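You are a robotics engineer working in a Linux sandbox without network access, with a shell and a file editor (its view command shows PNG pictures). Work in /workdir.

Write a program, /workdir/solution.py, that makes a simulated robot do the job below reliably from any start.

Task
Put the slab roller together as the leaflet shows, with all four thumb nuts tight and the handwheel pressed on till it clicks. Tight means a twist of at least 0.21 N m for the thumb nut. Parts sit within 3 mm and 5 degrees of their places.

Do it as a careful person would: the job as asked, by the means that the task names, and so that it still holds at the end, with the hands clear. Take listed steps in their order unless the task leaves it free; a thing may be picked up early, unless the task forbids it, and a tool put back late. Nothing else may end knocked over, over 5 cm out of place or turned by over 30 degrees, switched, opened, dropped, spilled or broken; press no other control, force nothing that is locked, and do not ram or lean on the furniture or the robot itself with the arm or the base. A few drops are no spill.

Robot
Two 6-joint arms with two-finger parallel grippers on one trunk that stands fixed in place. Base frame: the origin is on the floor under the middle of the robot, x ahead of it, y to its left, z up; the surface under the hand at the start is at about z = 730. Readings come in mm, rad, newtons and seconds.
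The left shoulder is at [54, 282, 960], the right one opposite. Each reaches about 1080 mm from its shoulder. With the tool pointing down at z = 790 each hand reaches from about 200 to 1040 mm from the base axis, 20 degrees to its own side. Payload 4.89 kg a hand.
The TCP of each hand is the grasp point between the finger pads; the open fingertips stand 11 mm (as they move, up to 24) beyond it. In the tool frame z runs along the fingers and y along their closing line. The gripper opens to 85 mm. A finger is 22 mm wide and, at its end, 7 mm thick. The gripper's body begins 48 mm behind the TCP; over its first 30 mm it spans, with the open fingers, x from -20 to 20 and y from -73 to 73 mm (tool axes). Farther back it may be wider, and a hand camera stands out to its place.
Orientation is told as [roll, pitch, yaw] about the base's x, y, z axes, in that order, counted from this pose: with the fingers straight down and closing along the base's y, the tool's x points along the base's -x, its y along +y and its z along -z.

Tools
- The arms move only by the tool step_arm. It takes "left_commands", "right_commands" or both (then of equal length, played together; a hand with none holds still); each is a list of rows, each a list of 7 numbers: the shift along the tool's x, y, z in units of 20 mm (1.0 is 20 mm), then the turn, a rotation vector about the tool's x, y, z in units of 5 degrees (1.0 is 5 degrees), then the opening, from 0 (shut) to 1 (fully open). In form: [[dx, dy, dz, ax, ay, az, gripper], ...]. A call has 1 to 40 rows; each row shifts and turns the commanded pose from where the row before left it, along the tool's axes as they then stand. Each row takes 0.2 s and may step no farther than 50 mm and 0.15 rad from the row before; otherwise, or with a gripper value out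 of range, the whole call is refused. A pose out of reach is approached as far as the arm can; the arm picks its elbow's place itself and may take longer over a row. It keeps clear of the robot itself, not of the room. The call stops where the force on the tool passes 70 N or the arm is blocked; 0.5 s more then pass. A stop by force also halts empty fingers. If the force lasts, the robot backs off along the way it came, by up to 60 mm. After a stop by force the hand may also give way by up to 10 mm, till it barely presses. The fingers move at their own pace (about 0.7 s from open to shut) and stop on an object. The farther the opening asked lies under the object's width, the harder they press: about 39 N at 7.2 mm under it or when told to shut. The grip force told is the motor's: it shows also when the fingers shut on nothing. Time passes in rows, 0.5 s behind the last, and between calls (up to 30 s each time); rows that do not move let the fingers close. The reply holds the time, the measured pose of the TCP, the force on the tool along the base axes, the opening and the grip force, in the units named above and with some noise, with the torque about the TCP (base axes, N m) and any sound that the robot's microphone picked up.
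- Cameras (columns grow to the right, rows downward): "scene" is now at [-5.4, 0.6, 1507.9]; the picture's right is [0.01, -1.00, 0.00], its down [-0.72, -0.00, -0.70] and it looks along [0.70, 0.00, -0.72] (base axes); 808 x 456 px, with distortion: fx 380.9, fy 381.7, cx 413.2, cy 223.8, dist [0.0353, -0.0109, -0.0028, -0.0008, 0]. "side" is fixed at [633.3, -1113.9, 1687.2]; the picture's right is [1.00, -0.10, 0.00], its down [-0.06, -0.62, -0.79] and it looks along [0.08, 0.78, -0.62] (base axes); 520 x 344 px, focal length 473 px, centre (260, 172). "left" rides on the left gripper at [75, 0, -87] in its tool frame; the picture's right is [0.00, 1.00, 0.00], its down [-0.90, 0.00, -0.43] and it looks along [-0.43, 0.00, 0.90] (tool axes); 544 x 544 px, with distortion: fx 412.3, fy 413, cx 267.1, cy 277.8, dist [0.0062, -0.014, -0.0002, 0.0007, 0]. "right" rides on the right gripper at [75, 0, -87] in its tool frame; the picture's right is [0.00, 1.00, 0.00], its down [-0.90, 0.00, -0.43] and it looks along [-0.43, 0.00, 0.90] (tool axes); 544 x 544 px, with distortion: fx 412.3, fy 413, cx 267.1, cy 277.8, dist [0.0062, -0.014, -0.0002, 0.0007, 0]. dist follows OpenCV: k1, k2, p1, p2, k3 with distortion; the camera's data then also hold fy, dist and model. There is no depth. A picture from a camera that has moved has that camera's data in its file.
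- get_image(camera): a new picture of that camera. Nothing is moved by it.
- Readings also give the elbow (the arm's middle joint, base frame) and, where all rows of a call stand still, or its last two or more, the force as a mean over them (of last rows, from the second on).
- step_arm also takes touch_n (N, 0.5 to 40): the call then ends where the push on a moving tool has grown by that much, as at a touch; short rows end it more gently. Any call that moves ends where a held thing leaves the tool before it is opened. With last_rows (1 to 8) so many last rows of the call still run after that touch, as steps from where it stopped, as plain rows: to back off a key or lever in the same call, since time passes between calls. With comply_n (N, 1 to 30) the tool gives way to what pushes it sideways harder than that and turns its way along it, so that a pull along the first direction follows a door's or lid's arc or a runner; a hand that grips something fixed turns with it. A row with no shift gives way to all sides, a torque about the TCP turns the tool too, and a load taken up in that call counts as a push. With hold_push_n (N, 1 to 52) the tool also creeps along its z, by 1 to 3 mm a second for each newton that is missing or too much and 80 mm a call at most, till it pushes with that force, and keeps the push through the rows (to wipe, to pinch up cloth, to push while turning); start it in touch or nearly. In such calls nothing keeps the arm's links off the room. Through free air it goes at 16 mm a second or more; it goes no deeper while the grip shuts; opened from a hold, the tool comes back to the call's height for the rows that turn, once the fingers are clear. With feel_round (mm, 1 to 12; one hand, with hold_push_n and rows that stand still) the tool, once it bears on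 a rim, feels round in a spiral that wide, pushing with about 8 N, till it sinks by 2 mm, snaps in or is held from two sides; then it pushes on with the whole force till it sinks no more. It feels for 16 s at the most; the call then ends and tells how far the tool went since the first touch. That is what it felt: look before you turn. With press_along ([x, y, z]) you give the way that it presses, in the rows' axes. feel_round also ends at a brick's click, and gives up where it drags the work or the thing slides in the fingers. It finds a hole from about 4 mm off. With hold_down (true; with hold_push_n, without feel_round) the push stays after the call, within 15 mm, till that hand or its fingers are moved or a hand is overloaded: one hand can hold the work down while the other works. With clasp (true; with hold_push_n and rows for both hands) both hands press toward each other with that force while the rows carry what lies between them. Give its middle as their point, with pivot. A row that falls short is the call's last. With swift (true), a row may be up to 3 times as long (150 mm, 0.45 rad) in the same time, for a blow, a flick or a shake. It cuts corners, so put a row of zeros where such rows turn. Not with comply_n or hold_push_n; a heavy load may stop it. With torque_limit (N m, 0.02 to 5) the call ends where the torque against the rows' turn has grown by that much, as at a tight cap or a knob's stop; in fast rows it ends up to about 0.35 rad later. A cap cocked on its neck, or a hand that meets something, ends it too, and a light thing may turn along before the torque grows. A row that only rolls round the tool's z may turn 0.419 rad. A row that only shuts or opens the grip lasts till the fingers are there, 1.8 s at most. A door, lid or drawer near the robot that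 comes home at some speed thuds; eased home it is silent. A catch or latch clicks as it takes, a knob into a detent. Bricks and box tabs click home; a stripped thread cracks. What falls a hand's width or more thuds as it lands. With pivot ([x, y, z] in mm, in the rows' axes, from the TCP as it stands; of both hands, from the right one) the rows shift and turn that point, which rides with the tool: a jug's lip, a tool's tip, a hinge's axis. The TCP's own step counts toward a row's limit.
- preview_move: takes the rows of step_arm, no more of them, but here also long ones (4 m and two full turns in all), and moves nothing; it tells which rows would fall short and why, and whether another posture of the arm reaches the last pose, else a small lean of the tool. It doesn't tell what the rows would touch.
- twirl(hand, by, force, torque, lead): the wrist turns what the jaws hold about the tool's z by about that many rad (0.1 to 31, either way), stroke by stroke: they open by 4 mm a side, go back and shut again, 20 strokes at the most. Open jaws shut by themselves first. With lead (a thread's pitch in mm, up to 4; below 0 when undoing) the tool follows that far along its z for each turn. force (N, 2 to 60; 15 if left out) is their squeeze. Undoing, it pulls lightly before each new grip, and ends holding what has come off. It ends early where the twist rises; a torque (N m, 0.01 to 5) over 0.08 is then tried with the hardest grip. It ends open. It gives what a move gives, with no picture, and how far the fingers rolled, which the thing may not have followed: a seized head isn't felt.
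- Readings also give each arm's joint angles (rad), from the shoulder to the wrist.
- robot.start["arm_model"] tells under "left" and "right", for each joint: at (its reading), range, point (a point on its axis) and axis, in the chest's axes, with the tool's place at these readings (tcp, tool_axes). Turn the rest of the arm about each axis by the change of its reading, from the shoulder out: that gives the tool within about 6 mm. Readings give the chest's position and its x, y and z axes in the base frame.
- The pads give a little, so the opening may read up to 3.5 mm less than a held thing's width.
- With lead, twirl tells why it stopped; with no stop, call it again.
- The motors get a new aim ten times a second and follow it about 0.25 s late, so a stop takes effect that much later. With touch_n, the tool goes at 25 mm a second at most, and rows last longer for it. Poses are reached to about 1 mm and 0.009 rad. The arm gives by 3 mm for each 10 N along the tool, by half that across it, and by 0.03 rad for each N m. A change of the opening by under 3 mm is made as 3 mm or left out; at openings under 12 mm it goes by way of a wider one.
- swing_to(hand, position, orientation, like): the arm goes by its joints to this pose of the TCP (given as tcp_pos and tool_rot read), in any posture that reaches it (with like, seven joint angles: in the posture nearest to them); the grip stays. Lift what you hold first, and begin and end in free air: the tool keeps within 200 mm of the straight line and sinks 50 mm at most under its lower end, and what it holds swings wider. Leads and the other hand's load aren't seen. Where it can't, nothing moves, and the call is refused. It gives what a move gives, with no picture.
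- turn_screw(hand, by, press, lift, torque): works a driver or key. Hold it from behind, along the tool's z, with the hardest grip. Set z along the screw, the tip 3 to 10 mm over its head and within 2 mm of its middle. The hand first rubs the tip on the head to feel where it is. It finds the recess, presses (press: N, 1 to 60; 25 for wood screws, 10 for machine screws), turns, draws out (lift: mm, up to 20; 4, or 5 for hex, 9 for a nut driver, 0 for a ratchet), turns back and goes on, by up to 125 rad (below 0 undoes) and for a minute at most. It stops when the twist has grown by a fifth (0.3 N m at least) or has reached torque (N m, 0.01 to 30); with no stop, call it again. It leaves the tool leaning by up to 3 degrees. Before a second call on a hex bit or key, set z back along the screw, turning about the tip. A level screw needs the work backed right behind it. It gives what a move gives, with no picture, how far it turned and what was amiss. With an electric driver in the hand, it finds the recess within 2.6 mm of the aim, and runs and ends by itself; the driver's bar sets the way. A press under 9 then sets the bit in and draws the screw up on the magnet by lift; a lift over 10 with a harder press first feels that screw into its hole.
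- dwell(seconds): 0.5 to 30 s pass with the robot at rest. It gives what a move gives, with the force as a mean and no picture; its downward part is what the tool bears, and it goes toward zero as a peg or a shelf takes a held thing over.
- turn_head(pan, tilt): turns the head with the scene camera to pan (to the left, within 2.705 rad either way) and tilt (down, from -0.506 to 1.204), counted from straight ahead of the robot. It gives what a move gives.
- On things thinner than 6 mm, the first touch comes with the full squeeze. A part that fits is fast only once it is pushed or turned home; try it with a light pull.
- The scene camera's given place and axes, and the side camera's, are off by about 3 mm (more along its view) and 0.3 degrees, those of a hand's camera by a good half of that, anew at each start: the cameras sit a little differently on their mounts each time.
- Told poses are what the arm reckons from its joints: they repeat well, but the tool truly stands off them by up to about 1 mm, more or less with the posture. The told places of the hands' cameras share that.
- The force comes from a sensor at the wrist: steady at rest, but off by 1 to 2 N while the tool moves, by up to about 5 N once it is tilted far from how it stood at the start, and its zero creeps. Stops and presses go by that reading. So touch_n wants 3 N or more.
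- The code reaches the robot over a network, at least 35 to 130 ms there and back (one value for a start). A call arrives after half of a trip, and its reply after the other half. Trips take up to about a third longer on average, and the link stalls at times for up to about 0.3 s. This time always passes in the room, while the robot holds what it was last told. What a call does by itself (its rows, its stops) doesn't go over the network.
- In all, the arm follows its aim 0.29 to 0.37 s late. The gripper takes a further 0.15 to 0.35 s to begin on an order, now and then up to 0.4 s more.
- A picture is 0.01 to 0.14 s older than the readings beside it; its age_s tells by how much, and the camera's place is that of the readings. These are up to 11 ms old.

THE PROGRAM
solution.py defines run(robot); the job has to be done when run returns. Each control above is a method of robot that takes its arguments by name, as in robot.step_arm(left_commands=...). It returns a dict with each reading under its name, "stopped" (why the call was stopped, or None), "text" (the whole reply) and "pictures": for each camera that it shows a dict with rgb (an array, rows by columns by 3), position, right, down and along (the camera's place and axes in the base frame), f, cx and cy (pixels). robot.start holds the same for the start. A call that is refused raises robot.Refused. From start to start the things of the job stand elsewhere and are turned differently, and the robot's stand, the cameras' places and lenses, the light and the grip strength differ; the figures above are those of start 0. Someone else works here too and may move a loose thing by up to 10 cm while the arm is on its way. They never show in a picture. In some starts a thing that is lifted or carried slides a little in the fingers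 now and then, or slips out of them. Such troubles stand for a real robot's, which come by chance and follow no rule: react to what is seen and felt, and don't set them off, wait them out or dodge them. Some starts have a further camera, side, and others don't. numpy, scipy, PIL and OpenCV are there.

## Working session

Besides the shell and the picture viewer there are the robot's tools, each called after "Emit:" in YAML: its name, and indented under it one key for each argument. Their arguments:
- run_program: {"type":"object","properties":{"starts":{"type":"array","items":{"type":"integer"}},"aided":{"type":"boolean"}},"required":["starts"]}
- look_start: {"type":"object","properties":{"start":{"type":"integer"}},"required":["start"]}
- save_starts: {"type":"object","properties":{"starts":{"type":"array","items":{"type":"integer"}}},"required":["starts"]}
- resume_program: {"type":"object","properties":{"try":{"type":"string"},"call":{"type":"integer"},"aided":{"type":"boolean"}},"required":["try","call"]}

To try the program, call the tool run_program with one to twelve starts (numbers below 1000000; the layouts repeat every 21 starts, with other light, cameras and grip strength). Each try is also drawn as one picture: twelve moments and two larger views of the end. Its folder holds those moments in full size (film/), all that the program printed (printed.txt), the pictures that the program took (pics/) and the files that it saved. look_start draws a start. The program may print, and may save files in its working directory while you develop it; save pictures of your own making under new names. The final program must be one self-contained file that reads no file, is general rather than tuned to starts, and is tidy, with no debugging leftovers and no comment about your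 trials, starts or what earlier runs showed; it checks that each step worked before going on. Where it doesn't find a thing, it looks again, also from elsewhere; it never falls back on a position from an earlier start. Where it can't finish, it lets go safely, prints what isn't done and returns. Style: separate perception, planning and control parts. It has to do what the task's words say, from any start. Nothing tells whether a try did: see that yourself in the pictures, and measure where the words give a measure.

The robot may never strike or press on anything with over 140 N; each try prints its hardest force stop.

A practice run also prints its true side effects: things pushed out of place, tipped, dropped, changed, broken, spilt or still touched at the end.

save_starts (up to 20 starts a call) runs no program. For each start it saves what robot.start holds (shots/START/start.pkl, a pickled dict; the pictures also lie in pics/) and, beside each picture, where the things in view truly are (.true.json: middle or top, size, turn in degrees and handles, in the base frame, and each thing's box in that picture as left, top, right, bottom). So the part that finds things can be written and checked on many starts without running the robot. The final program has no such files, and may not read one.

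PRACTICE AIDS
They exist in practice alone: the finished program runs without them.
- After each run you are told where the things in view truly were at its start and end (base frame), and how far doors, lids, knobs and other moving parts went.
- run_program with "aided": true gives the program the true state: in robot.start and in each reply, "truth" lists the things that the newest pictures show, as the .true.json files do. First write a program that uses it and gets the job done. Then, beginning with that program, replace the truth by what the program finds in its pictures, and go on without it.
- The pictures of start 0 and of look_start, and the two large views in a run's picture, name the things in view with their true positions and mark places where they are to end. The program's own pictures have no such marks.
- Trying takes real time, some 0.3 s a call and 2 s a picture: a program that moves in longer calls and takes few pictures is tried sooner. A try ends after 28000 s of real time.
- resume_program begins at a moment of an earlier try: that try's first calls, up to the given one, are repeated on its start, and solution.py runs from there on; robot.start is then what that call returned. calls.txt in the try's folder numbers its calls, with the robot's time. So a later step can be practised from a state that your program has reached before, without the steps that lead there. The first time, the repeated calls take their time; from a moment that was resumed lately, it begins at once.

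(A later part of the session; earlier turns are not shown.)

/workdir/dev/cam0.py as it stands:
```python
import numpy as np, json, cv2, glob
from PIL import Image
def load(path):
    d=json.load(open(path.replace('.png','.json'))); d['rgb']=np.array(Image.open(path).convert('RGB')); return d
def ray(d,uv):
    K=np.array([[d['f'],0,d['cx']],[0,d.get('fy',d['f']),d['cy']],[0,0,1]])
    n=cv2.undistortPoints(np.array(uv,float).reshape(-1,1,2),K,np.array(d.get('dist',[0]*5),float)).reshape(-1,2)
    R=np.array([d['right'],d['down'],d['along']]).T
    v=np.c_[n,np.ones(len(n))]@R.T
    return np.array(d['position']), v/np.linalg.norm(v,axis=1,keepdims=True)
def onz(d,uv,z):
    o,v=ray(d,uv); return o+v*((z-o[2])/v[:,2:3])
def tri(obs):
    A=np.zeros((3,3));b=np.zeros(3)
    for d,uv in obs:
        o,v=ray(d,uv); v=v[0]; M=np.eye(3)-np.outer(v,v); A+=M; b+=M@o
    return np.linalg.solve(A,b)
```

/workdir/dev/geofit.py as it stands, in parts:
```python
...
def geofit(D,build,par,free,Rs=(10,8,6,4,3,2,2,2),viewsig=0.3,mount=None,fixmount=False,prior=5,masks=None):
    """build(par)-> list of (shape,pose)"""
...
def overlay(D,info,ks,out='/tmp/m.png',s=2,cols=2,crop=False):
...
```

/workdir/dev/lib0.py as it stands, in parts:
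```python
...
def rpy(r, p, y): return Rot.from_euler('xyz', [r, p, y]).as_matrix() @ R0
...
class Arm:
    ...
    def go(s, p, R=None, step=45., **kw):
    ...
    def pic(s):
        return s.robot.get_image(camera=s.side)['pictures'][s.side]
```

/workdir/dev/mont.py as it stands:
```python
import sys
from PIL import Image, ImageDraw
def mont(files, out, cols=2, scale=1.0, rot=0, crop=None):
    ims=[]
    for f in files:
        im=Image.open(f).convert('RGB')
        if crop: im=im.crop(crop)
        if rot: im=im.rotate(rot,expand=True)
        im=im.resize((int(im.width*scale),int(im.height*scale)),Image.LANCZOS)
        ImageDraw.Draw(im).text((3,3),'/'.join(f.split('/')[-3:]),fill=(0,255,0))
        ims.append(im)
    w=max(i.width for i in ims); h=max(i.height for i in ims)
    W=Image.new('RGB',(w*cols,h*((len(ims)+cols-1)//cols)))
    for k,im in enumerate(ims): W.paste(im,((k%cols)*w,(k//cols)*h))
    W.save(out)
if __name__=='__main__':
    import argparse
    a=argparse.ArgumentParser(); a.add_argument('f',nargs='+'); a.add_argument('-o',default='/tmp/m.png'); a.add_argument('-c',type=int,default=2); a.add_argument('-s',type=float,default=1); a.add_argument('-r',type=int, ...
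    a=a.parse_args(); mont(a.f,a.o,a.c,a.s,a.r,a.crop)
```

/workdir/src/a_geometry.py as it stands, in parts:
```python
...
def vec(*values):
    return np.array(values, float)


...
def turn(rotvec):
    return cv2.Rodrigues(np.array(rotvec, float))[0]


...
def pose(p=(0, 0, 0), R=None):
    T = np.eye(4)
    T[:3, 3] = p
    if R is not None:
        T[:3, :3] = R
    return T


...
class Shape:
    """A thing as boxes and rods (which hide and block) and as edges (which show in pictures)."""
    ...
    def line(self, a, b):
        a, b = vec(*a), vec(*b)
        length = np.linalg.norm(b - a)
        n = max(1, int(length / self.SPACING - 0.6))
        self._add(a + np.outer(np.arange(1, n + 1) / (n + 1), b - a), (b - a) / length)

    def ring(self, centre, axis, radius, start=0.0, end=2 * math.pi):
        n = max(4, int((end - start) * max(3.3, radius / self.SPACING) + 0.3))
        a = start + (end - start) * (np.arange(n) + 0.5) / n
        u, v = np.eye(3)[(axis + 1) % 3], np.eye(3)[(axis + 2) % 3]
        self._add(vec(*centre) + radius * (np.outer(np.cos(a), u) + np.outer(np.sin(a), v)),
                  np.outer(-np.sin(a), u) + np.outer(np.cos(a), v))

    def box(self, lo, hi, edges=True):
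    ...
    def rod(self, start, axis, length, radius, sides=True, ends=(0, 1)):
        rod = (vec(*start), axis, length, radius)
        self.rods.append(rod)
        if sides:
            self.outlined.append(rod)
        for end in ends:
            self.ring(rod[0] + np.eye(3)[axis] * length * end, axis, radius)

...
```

View /tmp/m.png

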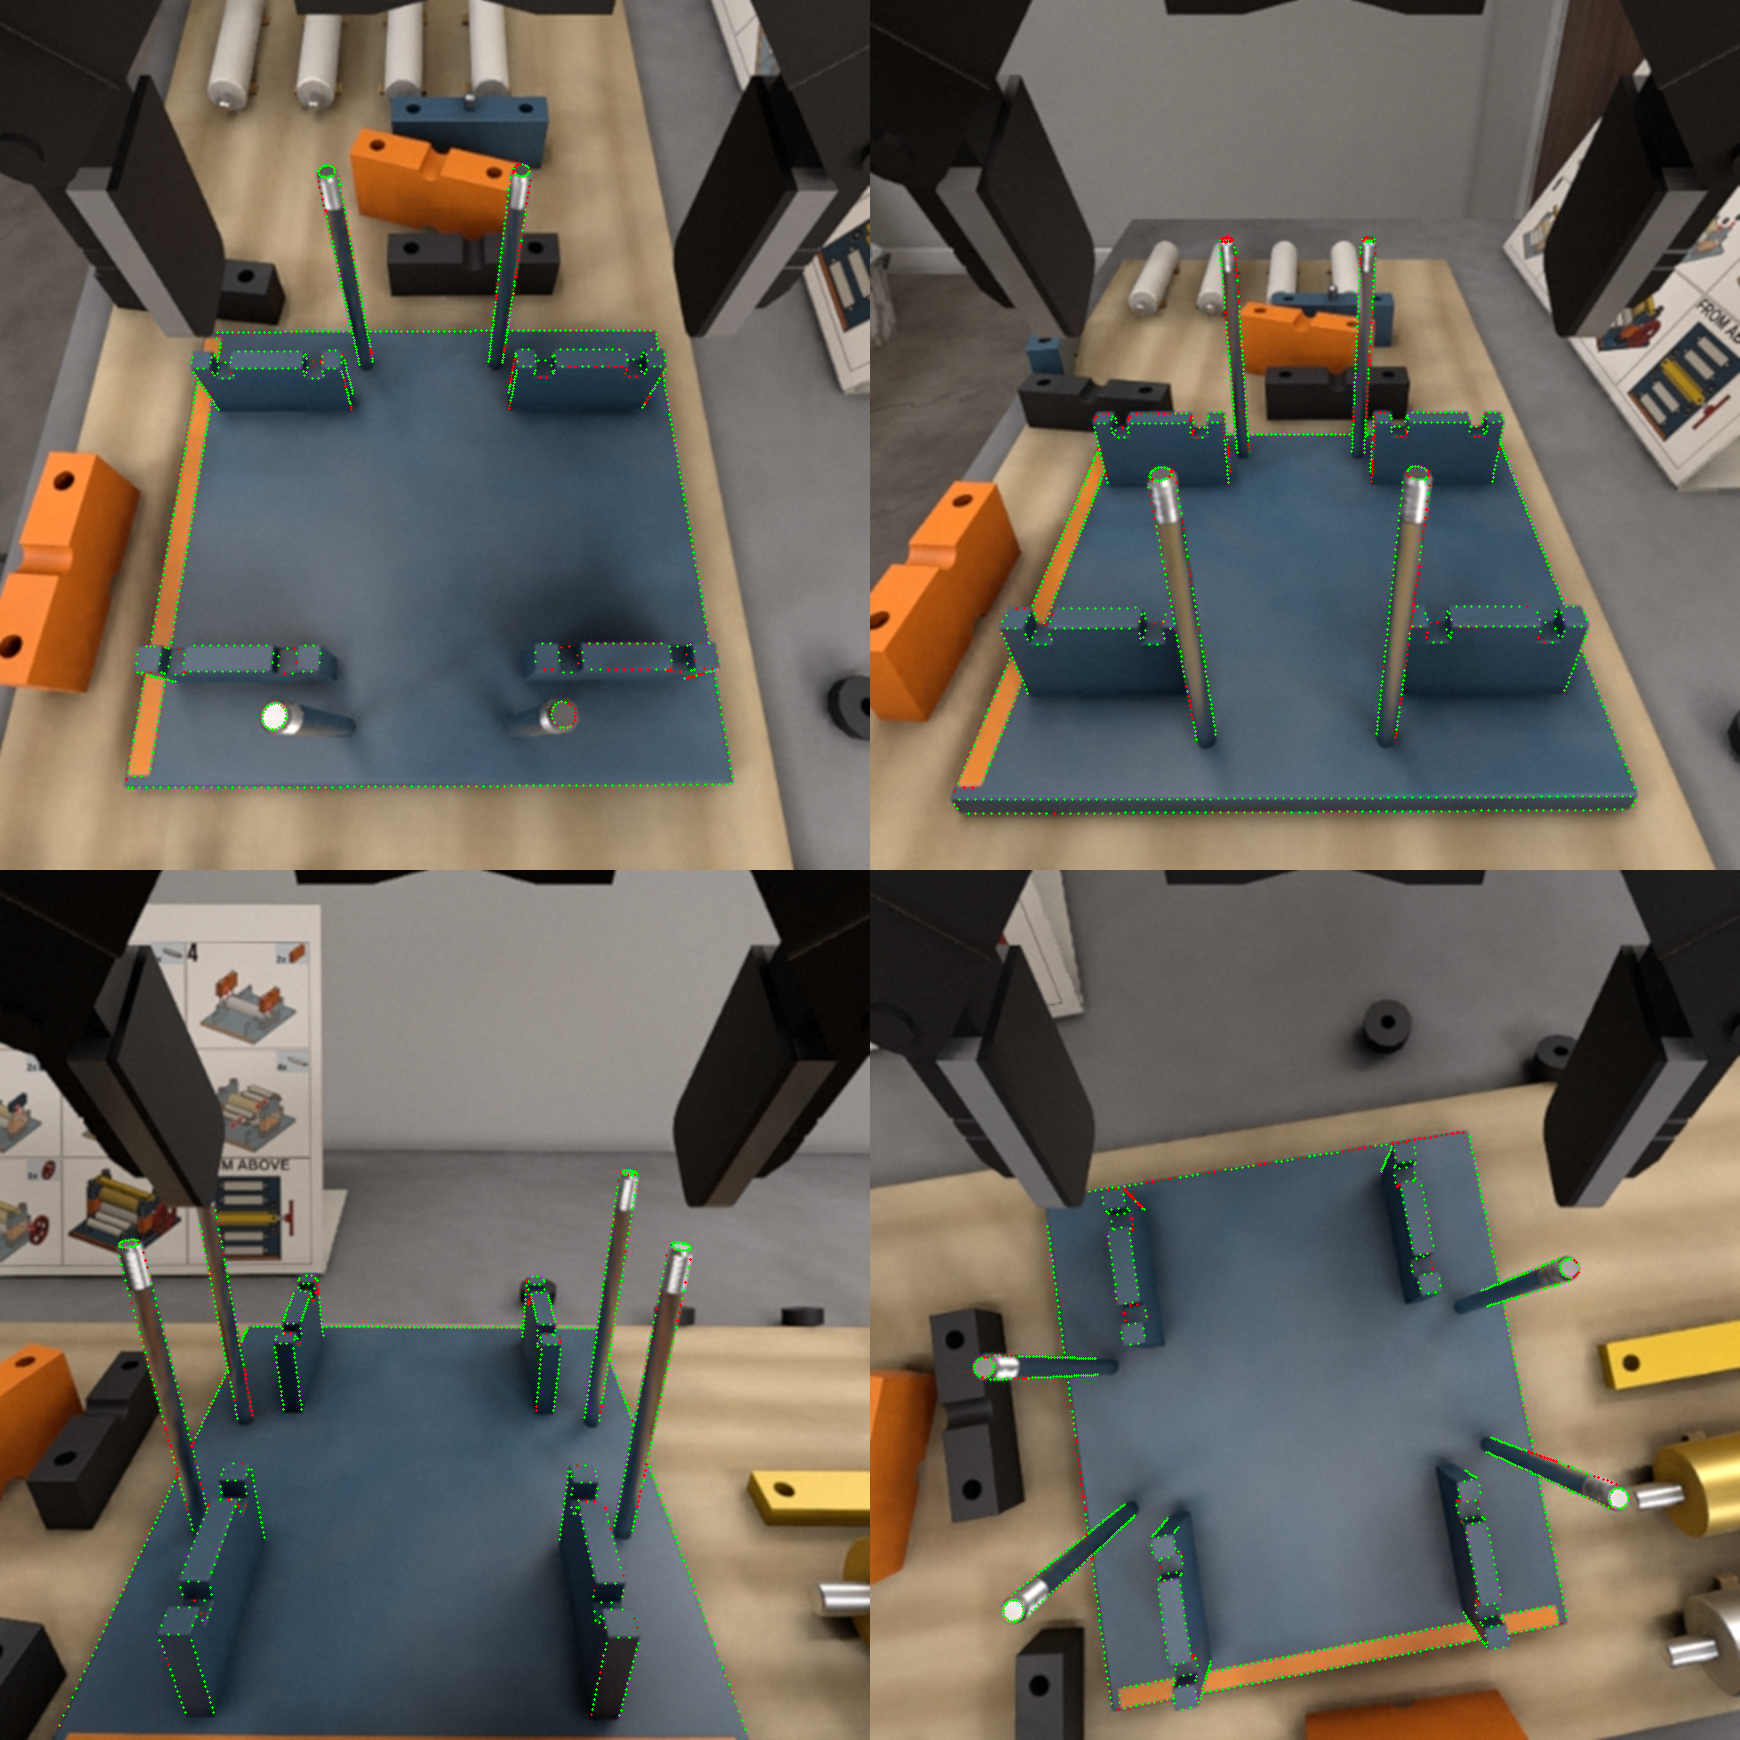

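```bash
cd /workdir/dev; cat > fit_all.py <<'EOF'
from geofit import *
import fit_base_def as fb
D=[load(f) for f in sorted(glob.glob('/workdir/runs/004_start1/pics/*_right.png'))[-12:]+sorted(glob.glob('/workdir/runs/003_start1/pics/*_right.png'))]
def block(p,h,top,bot,pin=False):
    s=Shape(); L,W=p['bl'],p['bw']; g=p['gr']
    s.box((-L,-W,0),(L,W,h),False)
    for a in (-1,1):
        s.ring((a*p['ux'],0,h),2,p['hr'])
        for z,gr in ((0,bot),(h,top)):
            s.line((a*L,-W,z),(a*L,W,z))
            for b in (-1,1): s.line((a*L,b*W,z),(a*g*gr,b*W,z))
            if gr: s.line((a*g,-W,z),(a*g,W,z))
        for b in (-1,1): s.line((a*L,b*W,0),(a*L,b*W,h))
        if top: s.ring((0,a*W,h+p['gz']),1,p['gR'],math.pi/2+0.2,3*math.pi/2-0.2)
    if pin: s.rod((0,0,h),2,p['ph'],p['pr'],ends=(1,))
    return s
def roller(r,l,sr,a,b):
    s=Shape(); s.rod((0,-l,0),1,2*l,r); s.rod((0,l,0),1,a-l,sr,ends=(1,)); s.rod((0,-b,0),1,b-l,sr,ends=(0,)); return s
def build(p):
    out=fb.build(p)
    for k,sh in (('l1',block(p,p['lh'],1,0)),('l2',block(p,p['lh'],1,0)),('g1',block(p,p['gh'],1,1)),('g2',block(p,p['gh'],1,1)),('c1',block(p,p['ch'],0,1,True)),('c2',block(p,p['ch'],0,1,True))):
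        out.append((sh,pose((p[k+'x'],p[k+'y'],p['bz']),turn(Z*p[k+'a']/100))))
    out.append((roller(p['Rr'],p['Rl'],p['Rs'],p['Ra'],p['Ra']),pose((p['p1x'],p['p1y'],p['Rz']))))
    out.append((roller(p['Rr'],p['Rl'],p['Rs'],p['Ra'],p['Rb']),pose((p['p2x'],p['p2y'],p['Rz']))))
    for k in range(4): out.append((roller(p['Fr'],p['Fl'],p['Fs'],p['Fa'],p['Fa']),pose((p['fx']+62*k,p['fy'],p['Fz']))))
    s=Shape(); s.box((-p['Gw'],-p['Gl'],0),(p['Gw'],p['Gl'],p['Gh']))
    for a in (-1,1): s.ring((0,a*p['uy'],p['Gh']),2,p['Gr'])
    out.append((s,pose((p['Gx'],p['Gy'],p['bz']))))
    s=Shape(); s.rod((0,0,0),2,p['nH'],p['nR']); s.ring((0,0,p['nH']),2,p['nr'])
    out.append((s,pose((p['n1x'],p['n1y'],p['bz'])))); out.append((s,pose((p['n2x'],p['n2y'],p['bz']-12))))
    return out
par=dict(x=658.3,y=62.5,z=755,rx=0,ry=0,rz=0,px=129.1,py=114.6,th=12.1,sw=9.5,sy=110.2,ux=36,uy=92.,uh=138,ur=4,utr=3.0,r0=42,n1=56,n2=100,nw=4.6,r1=114,rh=46.1,nh=36,ry0=63,ry1=73,
 bl=50,bw=11,gr=6.5,hr=4.5,gz=0,gR=6.5,ph=12.1,pr=4,lh=32,gh=51,ch=39,bz=742,Rr=22.5,Rl=76,Rs=6,Ra=104,Rb=145,p1x=509,p1y=-197,p2x=584,p2y=-197.5,Rz=764.5,Fr=13,Fl=60.5,Fs=4,Fa=74,fx=514,fy=437,Fz=755,Gw=12,Gl=103,Gh=12.1,Gr=4.5,Gx=650,Gy=-205,nH=16,nR=14,nr=4,n1x=773,n1y=-250,n2x=860,n2y=-22)
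for k,v in dict(l1=(518,208,82),l2=(683,223,-90),g1=(490,37,176),g2=(661,273,72),c1=(464,294,-170),c2=(683,329,-90)).items():
    par[k+'x'],par[k+'y'],par[k+'a']=v[0],v[1],math.radians(v[2]+90)*100
par,m,vs,info=geofit(D,build,par,list(par),Rs=(6,5,4,3,3,2,2,2,2,2),mount=vec(1.3,1.2,0,-.18,.09,.1))
print({k:round(float(v),2) for k,v in par.items()}); print(m); print(vs)
overlay(D,info,[3,12,16,17],s=1.6)
pickle.dump(m,open('/tmp/m1r.pkl','wb'))
EOF
sed -n '1p;3,20p' fit_base.py | grep -v '^par=' > fit_base_def.py; tail -2 fit_base_def.py | cut -c1-100; time python3 fit_all.py
```

```text
            for i in (0,2,4): s.box((a*xs[i],b*p['ry0'],0),(a*xs[i+1],b*p['ry1'],p['rh']),False)
    return [(s,pose((p['x'],p['y'],p['z']),turn(vec(p['rx'],p['ry'],p['rz'])/100)))]
n 27350 median |res| 0.1923406794667244
{'x': 658.2, 'y': 62.66, 'z': 756.26, 'rx': -0.04, 'ry': -0.15, 'rz': 0.0, 'px': 128.78, 'py': 114.62, 'th': 10.95, 'sw': 9.31, 'sy': 110.18, 'ux': 35.95, 'uy': 91.98, 'uh': 139.08, 'ur': 3.82, 'utr': 2.97, 'r0': 42.2, 'n1': 55.96, 'n2': 99.93, 'nw': 4.66, 'r1': 113.72, 'rh': 46.02, 'nh': 36.17, 'ry0': 63.17, 'ry1': 72.75, 'bl': 49.73, 'bw': 10.99, 'gr': 6.5, 'hr': 4.38, 'gz': -0.46, 'gR': 6.14, 'ph': 12.27, 'pr': 2.52, 'lh': 30.81, 'gh': 50.2, 'ch': 39.02, 'bz': 742.88, 'Rr': 22.48, 'Rl': 76.73, 'Rs': 5.92, 'Ra': 102.91, 'Rb': 143.58, 'p1x': 509.72, 'p1y': -197.01, 'p2x': 584.37, 'p2y': -196.98, 'Rz': 764.76, 'Fr': 13.0, 'Fl': 59.31, 'Fs': 2.39, 'Fa': 70.13, 'fx': 514.09, 'fy': 437.09, 'Fz': 755.31, 'Gw': 11.94, 'Gl': 102.95, 'Gh': 11.29, 'Gr': 4.42, 'Gx': 649.93, 'Gy': -205.21, 'nH': 15.5, 'nR': 13.61, 'nr': 3.65, 'n1x': 772.95, 'n1y': -250.2, 'n2x': 859.95, 'n2y': -22.24, 'l1x': 518.03, 'l1y': 207.75, 'l1a': 300.44, 'l2x': 683.12, 'l2y': 222.73, 'l2a': 0.03, 'g1x':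 490.2, 'g1y': 36.66, 'g1a': 465.0, 'g2x': 661.08, 'g2y': 272.59, 'g2a': 282.58, 'c1x': 464.0, 'c1y': 293.72, 'c1a': -139.43, 'c2x': 682.97, 'c2y': 328.4, 'c2a': 0.11}
[ 1.27  1.77 -1.39 -0.07  0.14  0.04]
[[-0.01 -0.02  0.04  0.01 -0.02 -0.  ]
 [ 0.11 -0.15  0.24  0.    0.01  0.01]
 [-0.01 -0.05  0.17 -0.   -0.02  0.02]
 [-0.04 -0.04  0.16  0.01 -0.   -0.02]
 [-0.14 -0.06  0.21  0.   -0.01 -0.  ]
 [-0.01  0.15 -0.09 -0.04 -0.01  0.01]
 [ 0.12 -0.09 -0.08 -0.01  0.01 -0.02]
 [-0.13  0.06 -0.14 -0.01  0.01 -0.01]
 [ 0.05  0.04 -0.    0.01  0.01 -0.01]
 [ 0.13 -0.08  0.19  0.    0.03 -0.02]
 [-0.07  0.12 -0.08 -0.   -0.01 -0.03]
 [-0.02  0.15 -0.02 -0.01 -0.01  0.01]
 [-0.01 -0.05 -0.11  0.01 -0.    0.  ]
 [-0.1   0.04 -0.12  0.02 -0.01  0.  ]
 [-0.01 -0.01 -0.14  0.    0.01  0.03]
 [-0.01 -0.1  -0.14  0.01  0.   -0.  ]
 [-0.01 -0.04  0.    0.01  0.   -0.  ]
 [ 0.14  0.14 -0.11 -0.01  0.01  0.02]]
real	0m54.051s
user	1m11.885s
sys	0m0.272s
```

View /tmp/m.png

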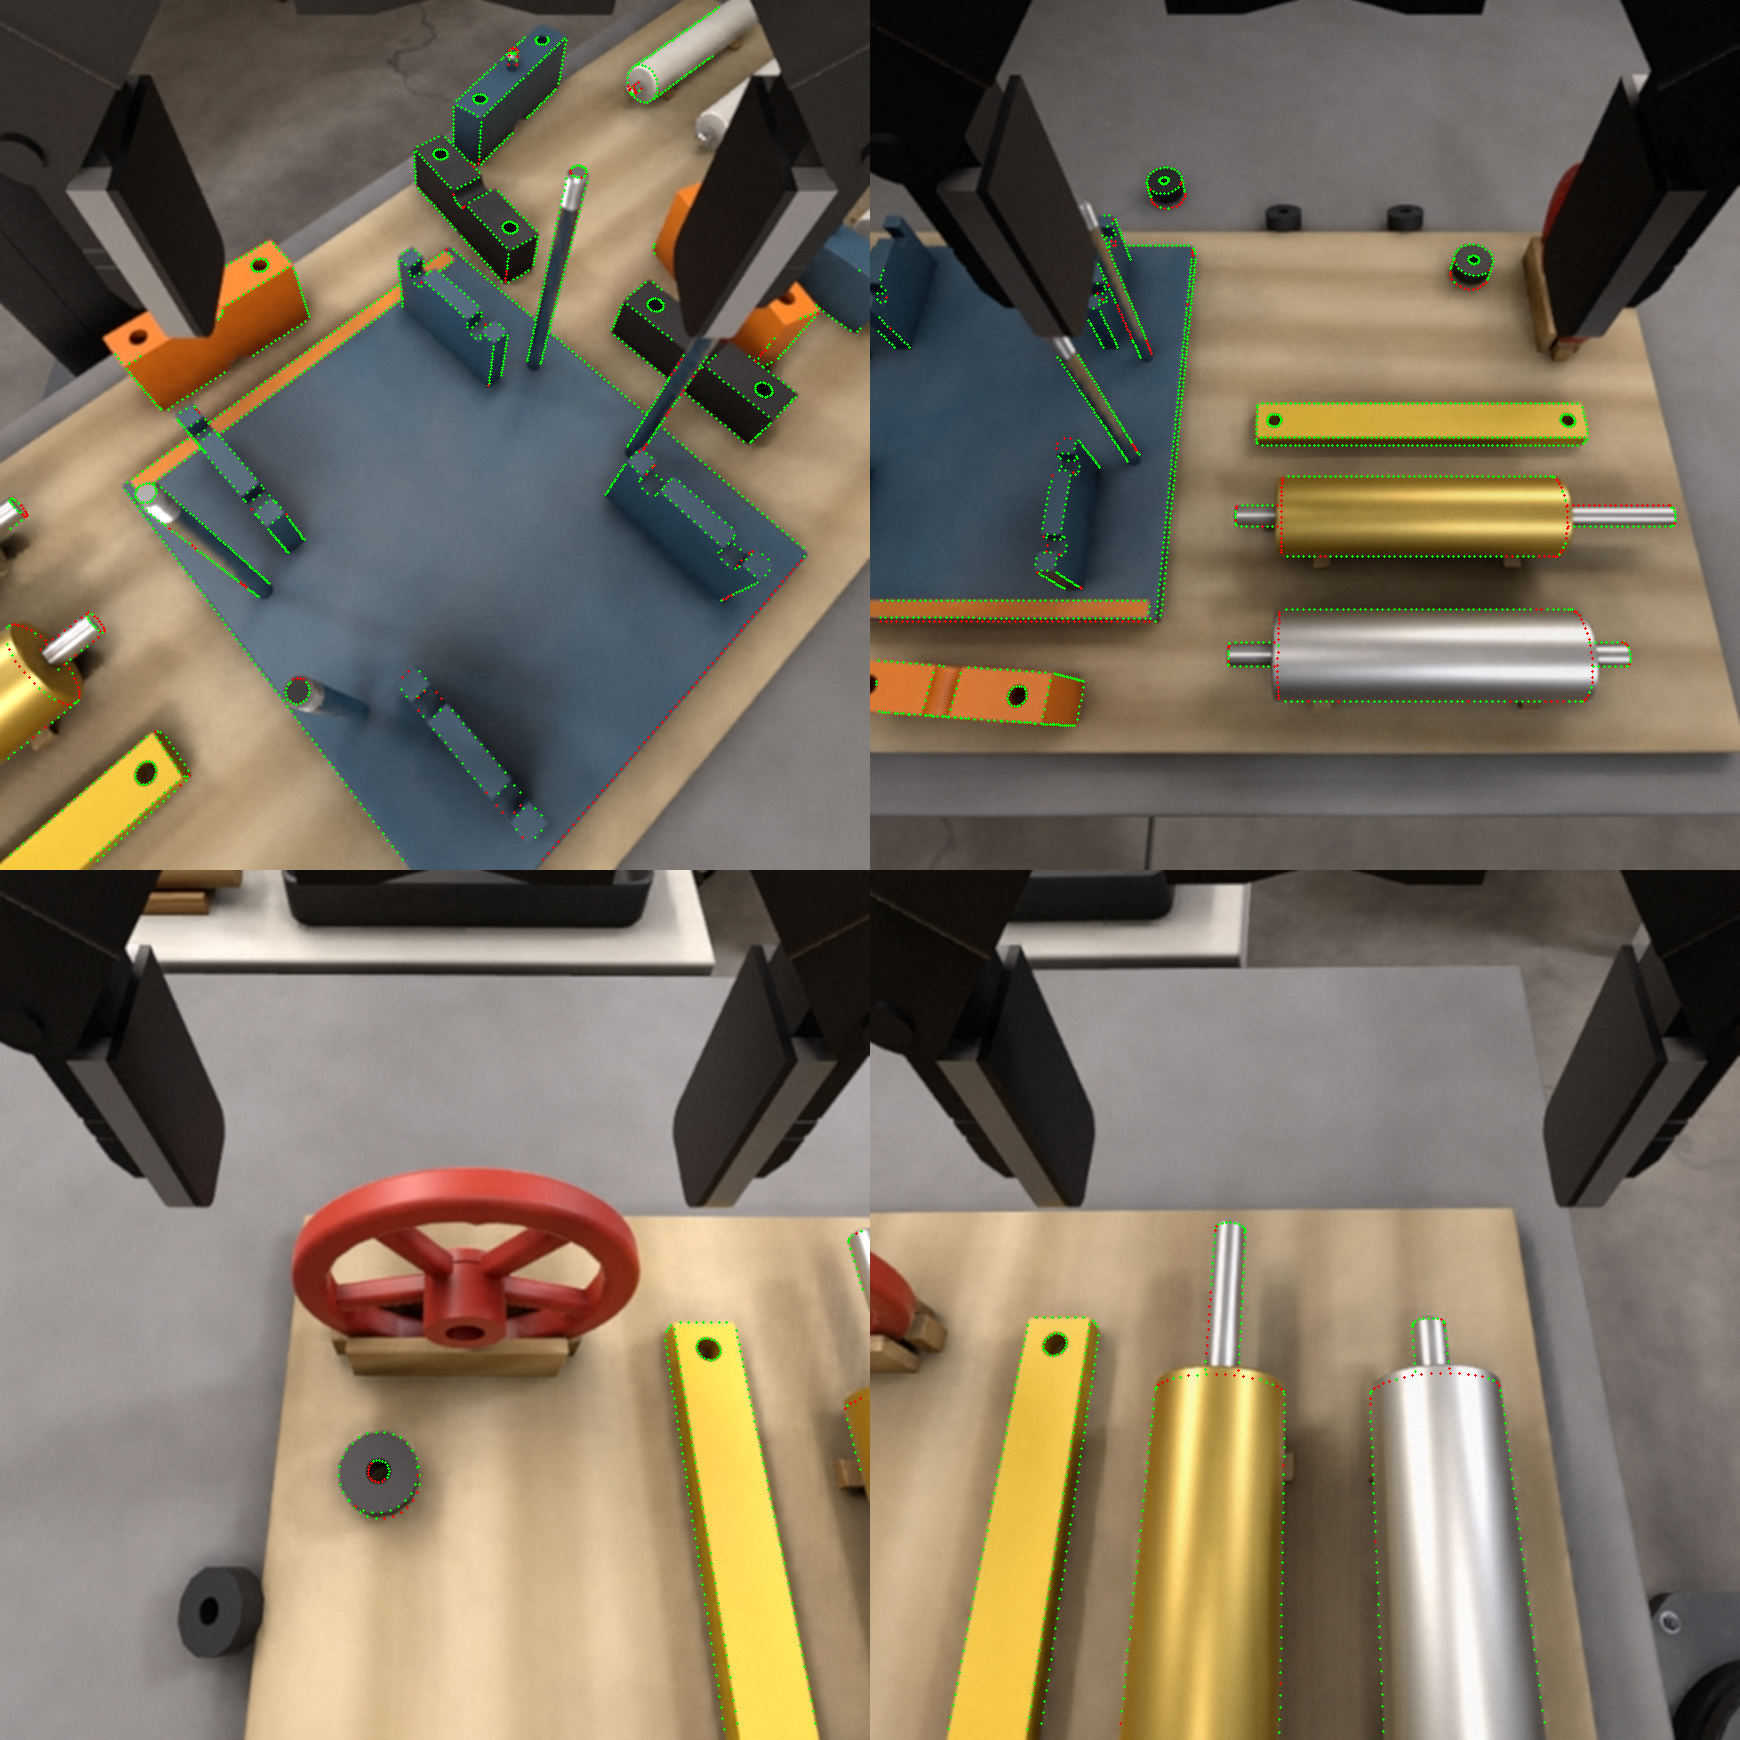

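```bash
cd /workdir; cat dev/lib0.py > solution.py; cat >> solution.py <<'EOF'
def run(robot):
    L, Rr = Arm(robot, 'left'), Arm(robot, 'right')
    print(robot.preview_move(right_commands=[[-30,0,0,0,0,0,1]]))
    print(robot.preview_move(right_commands=[[0,0,0,0,0,0,1],[0,0,2,0,0,40,1]]))
    print(robot.preview_move(right_commands=[[0,0,1,0,0,0,1]]))
    log = []
    def view(A, c, yaw, pitch, d):
        R = rpy(0, pitch, yaw)
        al = R @ np.array([-0.30, 0, 0.95])
        p = np.array(c) - al * (d + 87) - R @ np.array([75, 0, -87.])
        A.go(p, R); A.pic()
    for yaw, pitch, d in [(0,0,100),(0.8,0,100),(-0.8,0,100),(-1.57,0,110),(-1.57,-0.5,120),(-0.7,-0.5,120),(1.57,0,150)]:
        view(Rr, [745, -300, 790], yaw, pitch, d)
    Rr.go([700,-200,950], rpy(0,0,0))
    view(Rr, [779,-188,743], 0, 0, 50)
    view(Rr, [779,-188,743], -1.0, -0.3, 50)
    Rr.go([600,-200,1050], rpy(0,0,0))
    Rr.go([600,-120,1000], rpy(0,0,0))
    L.go([600, 250, 1100], rpy(0,0,0))
    L.go([600, 130, 1100], rpy(0,-1.1,-1.57))
    for yaw in (0, 1.57):
        for g in (1, 0.5, 0.27, 0):
            Rr.grip = g; Rr.go([600,-120,1000], rpy(0,0,yaw)); Rr.go(Rr.p); print(g, Rr.open)
            p = L.pic(); log.append((p, Rr.r))
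            if yaw == 0: Rr.pic()
    pickle.dump(log, open('grip.pkl','wb'))
EOF
```

```text
(no output)
```

Emit:
run_program:
  starts: [14]

```text
start 14: the program ran to its end; ended at 56 s after 54 calls; force stops 0; side effects: none; picture: runs/005_start14/film.png
truly, at the start (base frame, mm): lower bearing block middle [416.0, 169.0, 758.0], turned -8.0 degrees; lower bearing block middle [633.0, 173.0, 758.0], turned -90.0 degrees; gap block middle [498.0, 226.0, 767.0], turned -90.0 degrees; gap block middle [633.0, 226.0, 767.0], turned -90.0 degrees; bearing cap middle [444.0, 25.0, 767.0], turned 179.0 degrees; bearing cap middle [707.0, 394.0, 767.0], turned 11.0 degrees; plain roller middle [459.0, -247.0, 764.0], turned -180.0 degrees; driven roller middle [534.0, -267.0, 764.0], turned -180.0 degrees; feed roller middle [464.0, 387.0, 755.0], turned -180.0 degrees; feed roller middle [526.0, 387.0, 755.0], turned -180.0 degrees; feed roller middle [588.0, 387.0, 755.0], turned -180.0 degrees; feed roller middle [650.0, 387.0, 755.0], turned -180.0 degrees; guard bar middle [600.0, -255.0, 748.0], turned -90.0 degrees; thumb nut middle [799.0, 5.0, 738.0], turned -27.0 degrees; thumb nut middle [774.0, -275.0, 742.0], turned -26.0 degrees; thumb nut middle [779.0, -188.0, 743.0], turned -90.0 degrees
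truly, at the end (base frame, mm): lower bearing block middle [416.0, 169.0, 758.0], turned -8.0 degrees; lower bearing block middle [633.0, 173.0, 758.0], turned -90.0 degrees; gap block middle [498.0, 226.0, 767.0], turned -90.0 degrees; gap block middle [633.0, 226.0, 767.0], turned -90.0 degrees; bearing cap middle [444.0, 25.0, 767.0], turned 179.0 degrees; bearing cap middle [707.0, 394.0, 767.0], turned 11.0 degrees; plain roller middle [459.0, -247.0, 764.0], turned -180.0 degrees; driven roller middle [534.0, -267.0, 764.0], turned -180.0 degrees; feed roller middle [464.0, 387.0, 755.0], turned -180.0 degrees; feed roller middle [526.0, 387.0, 755.0], turned -180.0 degrees; feed roller middle [588.0, 387.0, 755.0], turned -180.0 degrees; feed roller middle [650.0, 387.0, 755.0], turned -180.0 degrees; guard bar middle [600.0, -255.0, 748.0], turned -90.0 degrees; thumb nut middle [799.0, 5.0, 738.0], turned -27.0 degrees; thumb nut middle [774.0, -275.0, 742.0], turned -26.0 degrees; thumb nut middle [779.0, -188.0, 743.0], turned -90.0 degrees
 []
right go [ 700 -200  950] -> [ 700.4 -199.6  949.9] [-0.007  0.    -0.003] F [-0.5 -0.4 -0.3] t 20.6 []
right go [ 812.9 -188.   786.2] -> [ 812.6 -187.2  785.5] [0.    0.002 0.006] F [-1.3  0.1 -0.6] t 22.3 []
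right go [ 789.6 -204.5  794.2] -> [ 789.3 -204.4  794.3] [ 0.005 -0.299 -1.005] F [-0.6  0.5 -0.9] t 24.7 []
right go [ 600 -200 1050] -> [ 601.1 -199.8 1050.4] [-0.004 -0.002 -0.002] F [-0.8  1.  -0.7] t 27.2 []
right go [ 600 -120 1000] -> [ 599.1 -119.3 1000.5] [0.    0.004 0.005] F [-0.6 -0.1 -0.1] t 28.5 []
left go [ 600  250 1100] -> [ 600.1  249.6 1099.7] [0.002 0.    0.   ] F [ 0.7  0.4 -0.5] t 29.6 []
left go [ 600  130 1100] -> [ 600.5  130.5 1100.9] [ 0.004 -1.102 -1.569] F [0.2 2.3 0.7] t 33.2 []
right go [ 600 -120 1000] -> [ 600.2 -120.9  999.8] [ 0.002  0.003 -0.004] F [-0.5  0.7 -0.8] t 34.1 []
right go [ 600.2 -120.9  999.8] -> [ 600.1 -120.9  999.9] [ 0.002  0.003 -0.004] F [-0.6  0.8 -0.9] t 35.0 []
1 85.1
right go [ 600 -120 1000] -> [ 600.2 -119.8 1000.1] [ 0.002 -0.005 -0.003] F [-0.5  0.4 -0.6] t 36.8 []
right go [ 600.2 -119.8 1000.1] -> [ 600.2 -119.9 1000.1] [ 0.002 -0.005 -0.003] F [-0.5  0.5 -0.6] t 37.8 []
0.5 42.0
right go [ 600 -120 1000] -> [ 600.1 -119.8 1000.1] [0.002 0.005 0.005] F [-0.1  0.  -0.9] t 39.6 []
right go [ 600.1 -119.8 1000.1] -> [ 600.1 -119.8 1000.2] [0.002 0.005 0.005] F [-0.1  0.  -1. ] t 40.5 []
0.27 23.2
right go [ 600 -120 1000] -> [ 600.1 -119.9 1000.1] [-0.005 -0.002 -0.002] F [-0.5  0.5 -1.1] t 42.3 []
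right go [ 600.1 -119.9 1000.1] -> [ 600.1 -119.8 1000.1] [-0.005 -0.002 -0.002] F [-0.6  0.5 -0.7] t 43.2 []
0 0.0
right go [ 600 -120 1000] -> [ 600.2 -119.8 1000.1] [-0.003 -0.002  1.569] F [-0.8  0.  -1.1] t 46.6 []
right go [ 600.2 -119.8 1000.1] -> [ 600.2 -119.8 1000.1] [-0.004 -0.002  1.567] F [-0.6  0.1 -1.3] t 47.5 []
1 85.1
right go [ 600 -120 1000] -> [ 600.2 -120.7  999.8] [ 0.006 -0.002  1.576] F [-0.4  0.8 -0.8] t 49.2 []
right go [ 600.2 -120.7  999.8] -> [ 600.2 -120.7  999.8] [ 0.006 -0.002  1.576] F [-0.4  0.7 -0.8] t 50.1 []
0.5 42.3
right go [ 600 -120 1000] -> [ 599.3 -119.6  999.5] [-0.003 -0.002  1.567] F [-0.2  0.5 -0.9] t 51.8 []
right go [ 599.3 -119.6  999.5] -> [ 599.3 -119.6  999.5] [-0.003 -0.002  1.567] F [-0.4  0.5 -1. ] t 52.8 []
0.27 22.4
right go [ 600 -120 1000] -> [ 600.4 -119.8 1000.6] [-0.003  0.007  1.567] F [-0.4  0.4 -1.4] t 54.4 []
right go [ 600.4 -119.8 1000.6] -> [ 600.4 -119.8 1000.7] [-0.003  0.007  1.567] F [-0.2  0.4 -1.2] t 55.4 []
0 0.0
```

```bash
cd /workdir; head -3 runs/005_start14/printed.txt | cut -c1-700; P=runs/005_start14/pics; python3 dev/mont.py $(ls $P/*_right.png | tail -13) -r 180 -s 0.7 -c 5;  python3 dev/mont.py $(ls $P/*_left.png | tail -8) -r 180 -s 0.85 -c 4 -o /tmp/m2.png
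```

```text
{'stopped': None, 'text': 'right hand would fall short: row 1 (row 1: joint 3 at its end (1 is at the shoulder); short by 391.0 mm and 0.0 rad; no clear posture reaches the last pose from here)', 'right hand would fall short': 'row 1 (row 1: joint 3 at its end (1 is at the shoulder); short by 391.0 mm and 0.0 rad; no clear posture reaches the last pose from here)', 'pictures': {}}
{'stopped': None, 'text': 'right hand would fall short: row 2 (row 2: joint 6 at its end (1 is at the shoulder); short by 5.0 mm and 0.454 rad; another posture of the arm reaches the last pose)', 'right hand would fall short': 'row 2 (row 2: joint 6 at its end (1 is at the shoulder); short by 5.0 mm and 0.454 rad; another posture of the arm reaches the last pose)', 'pictures': {}}
{'stopped': None, 'text': 'every row is in reach', 'every row is in reach': '', 'pictures': {}}
```

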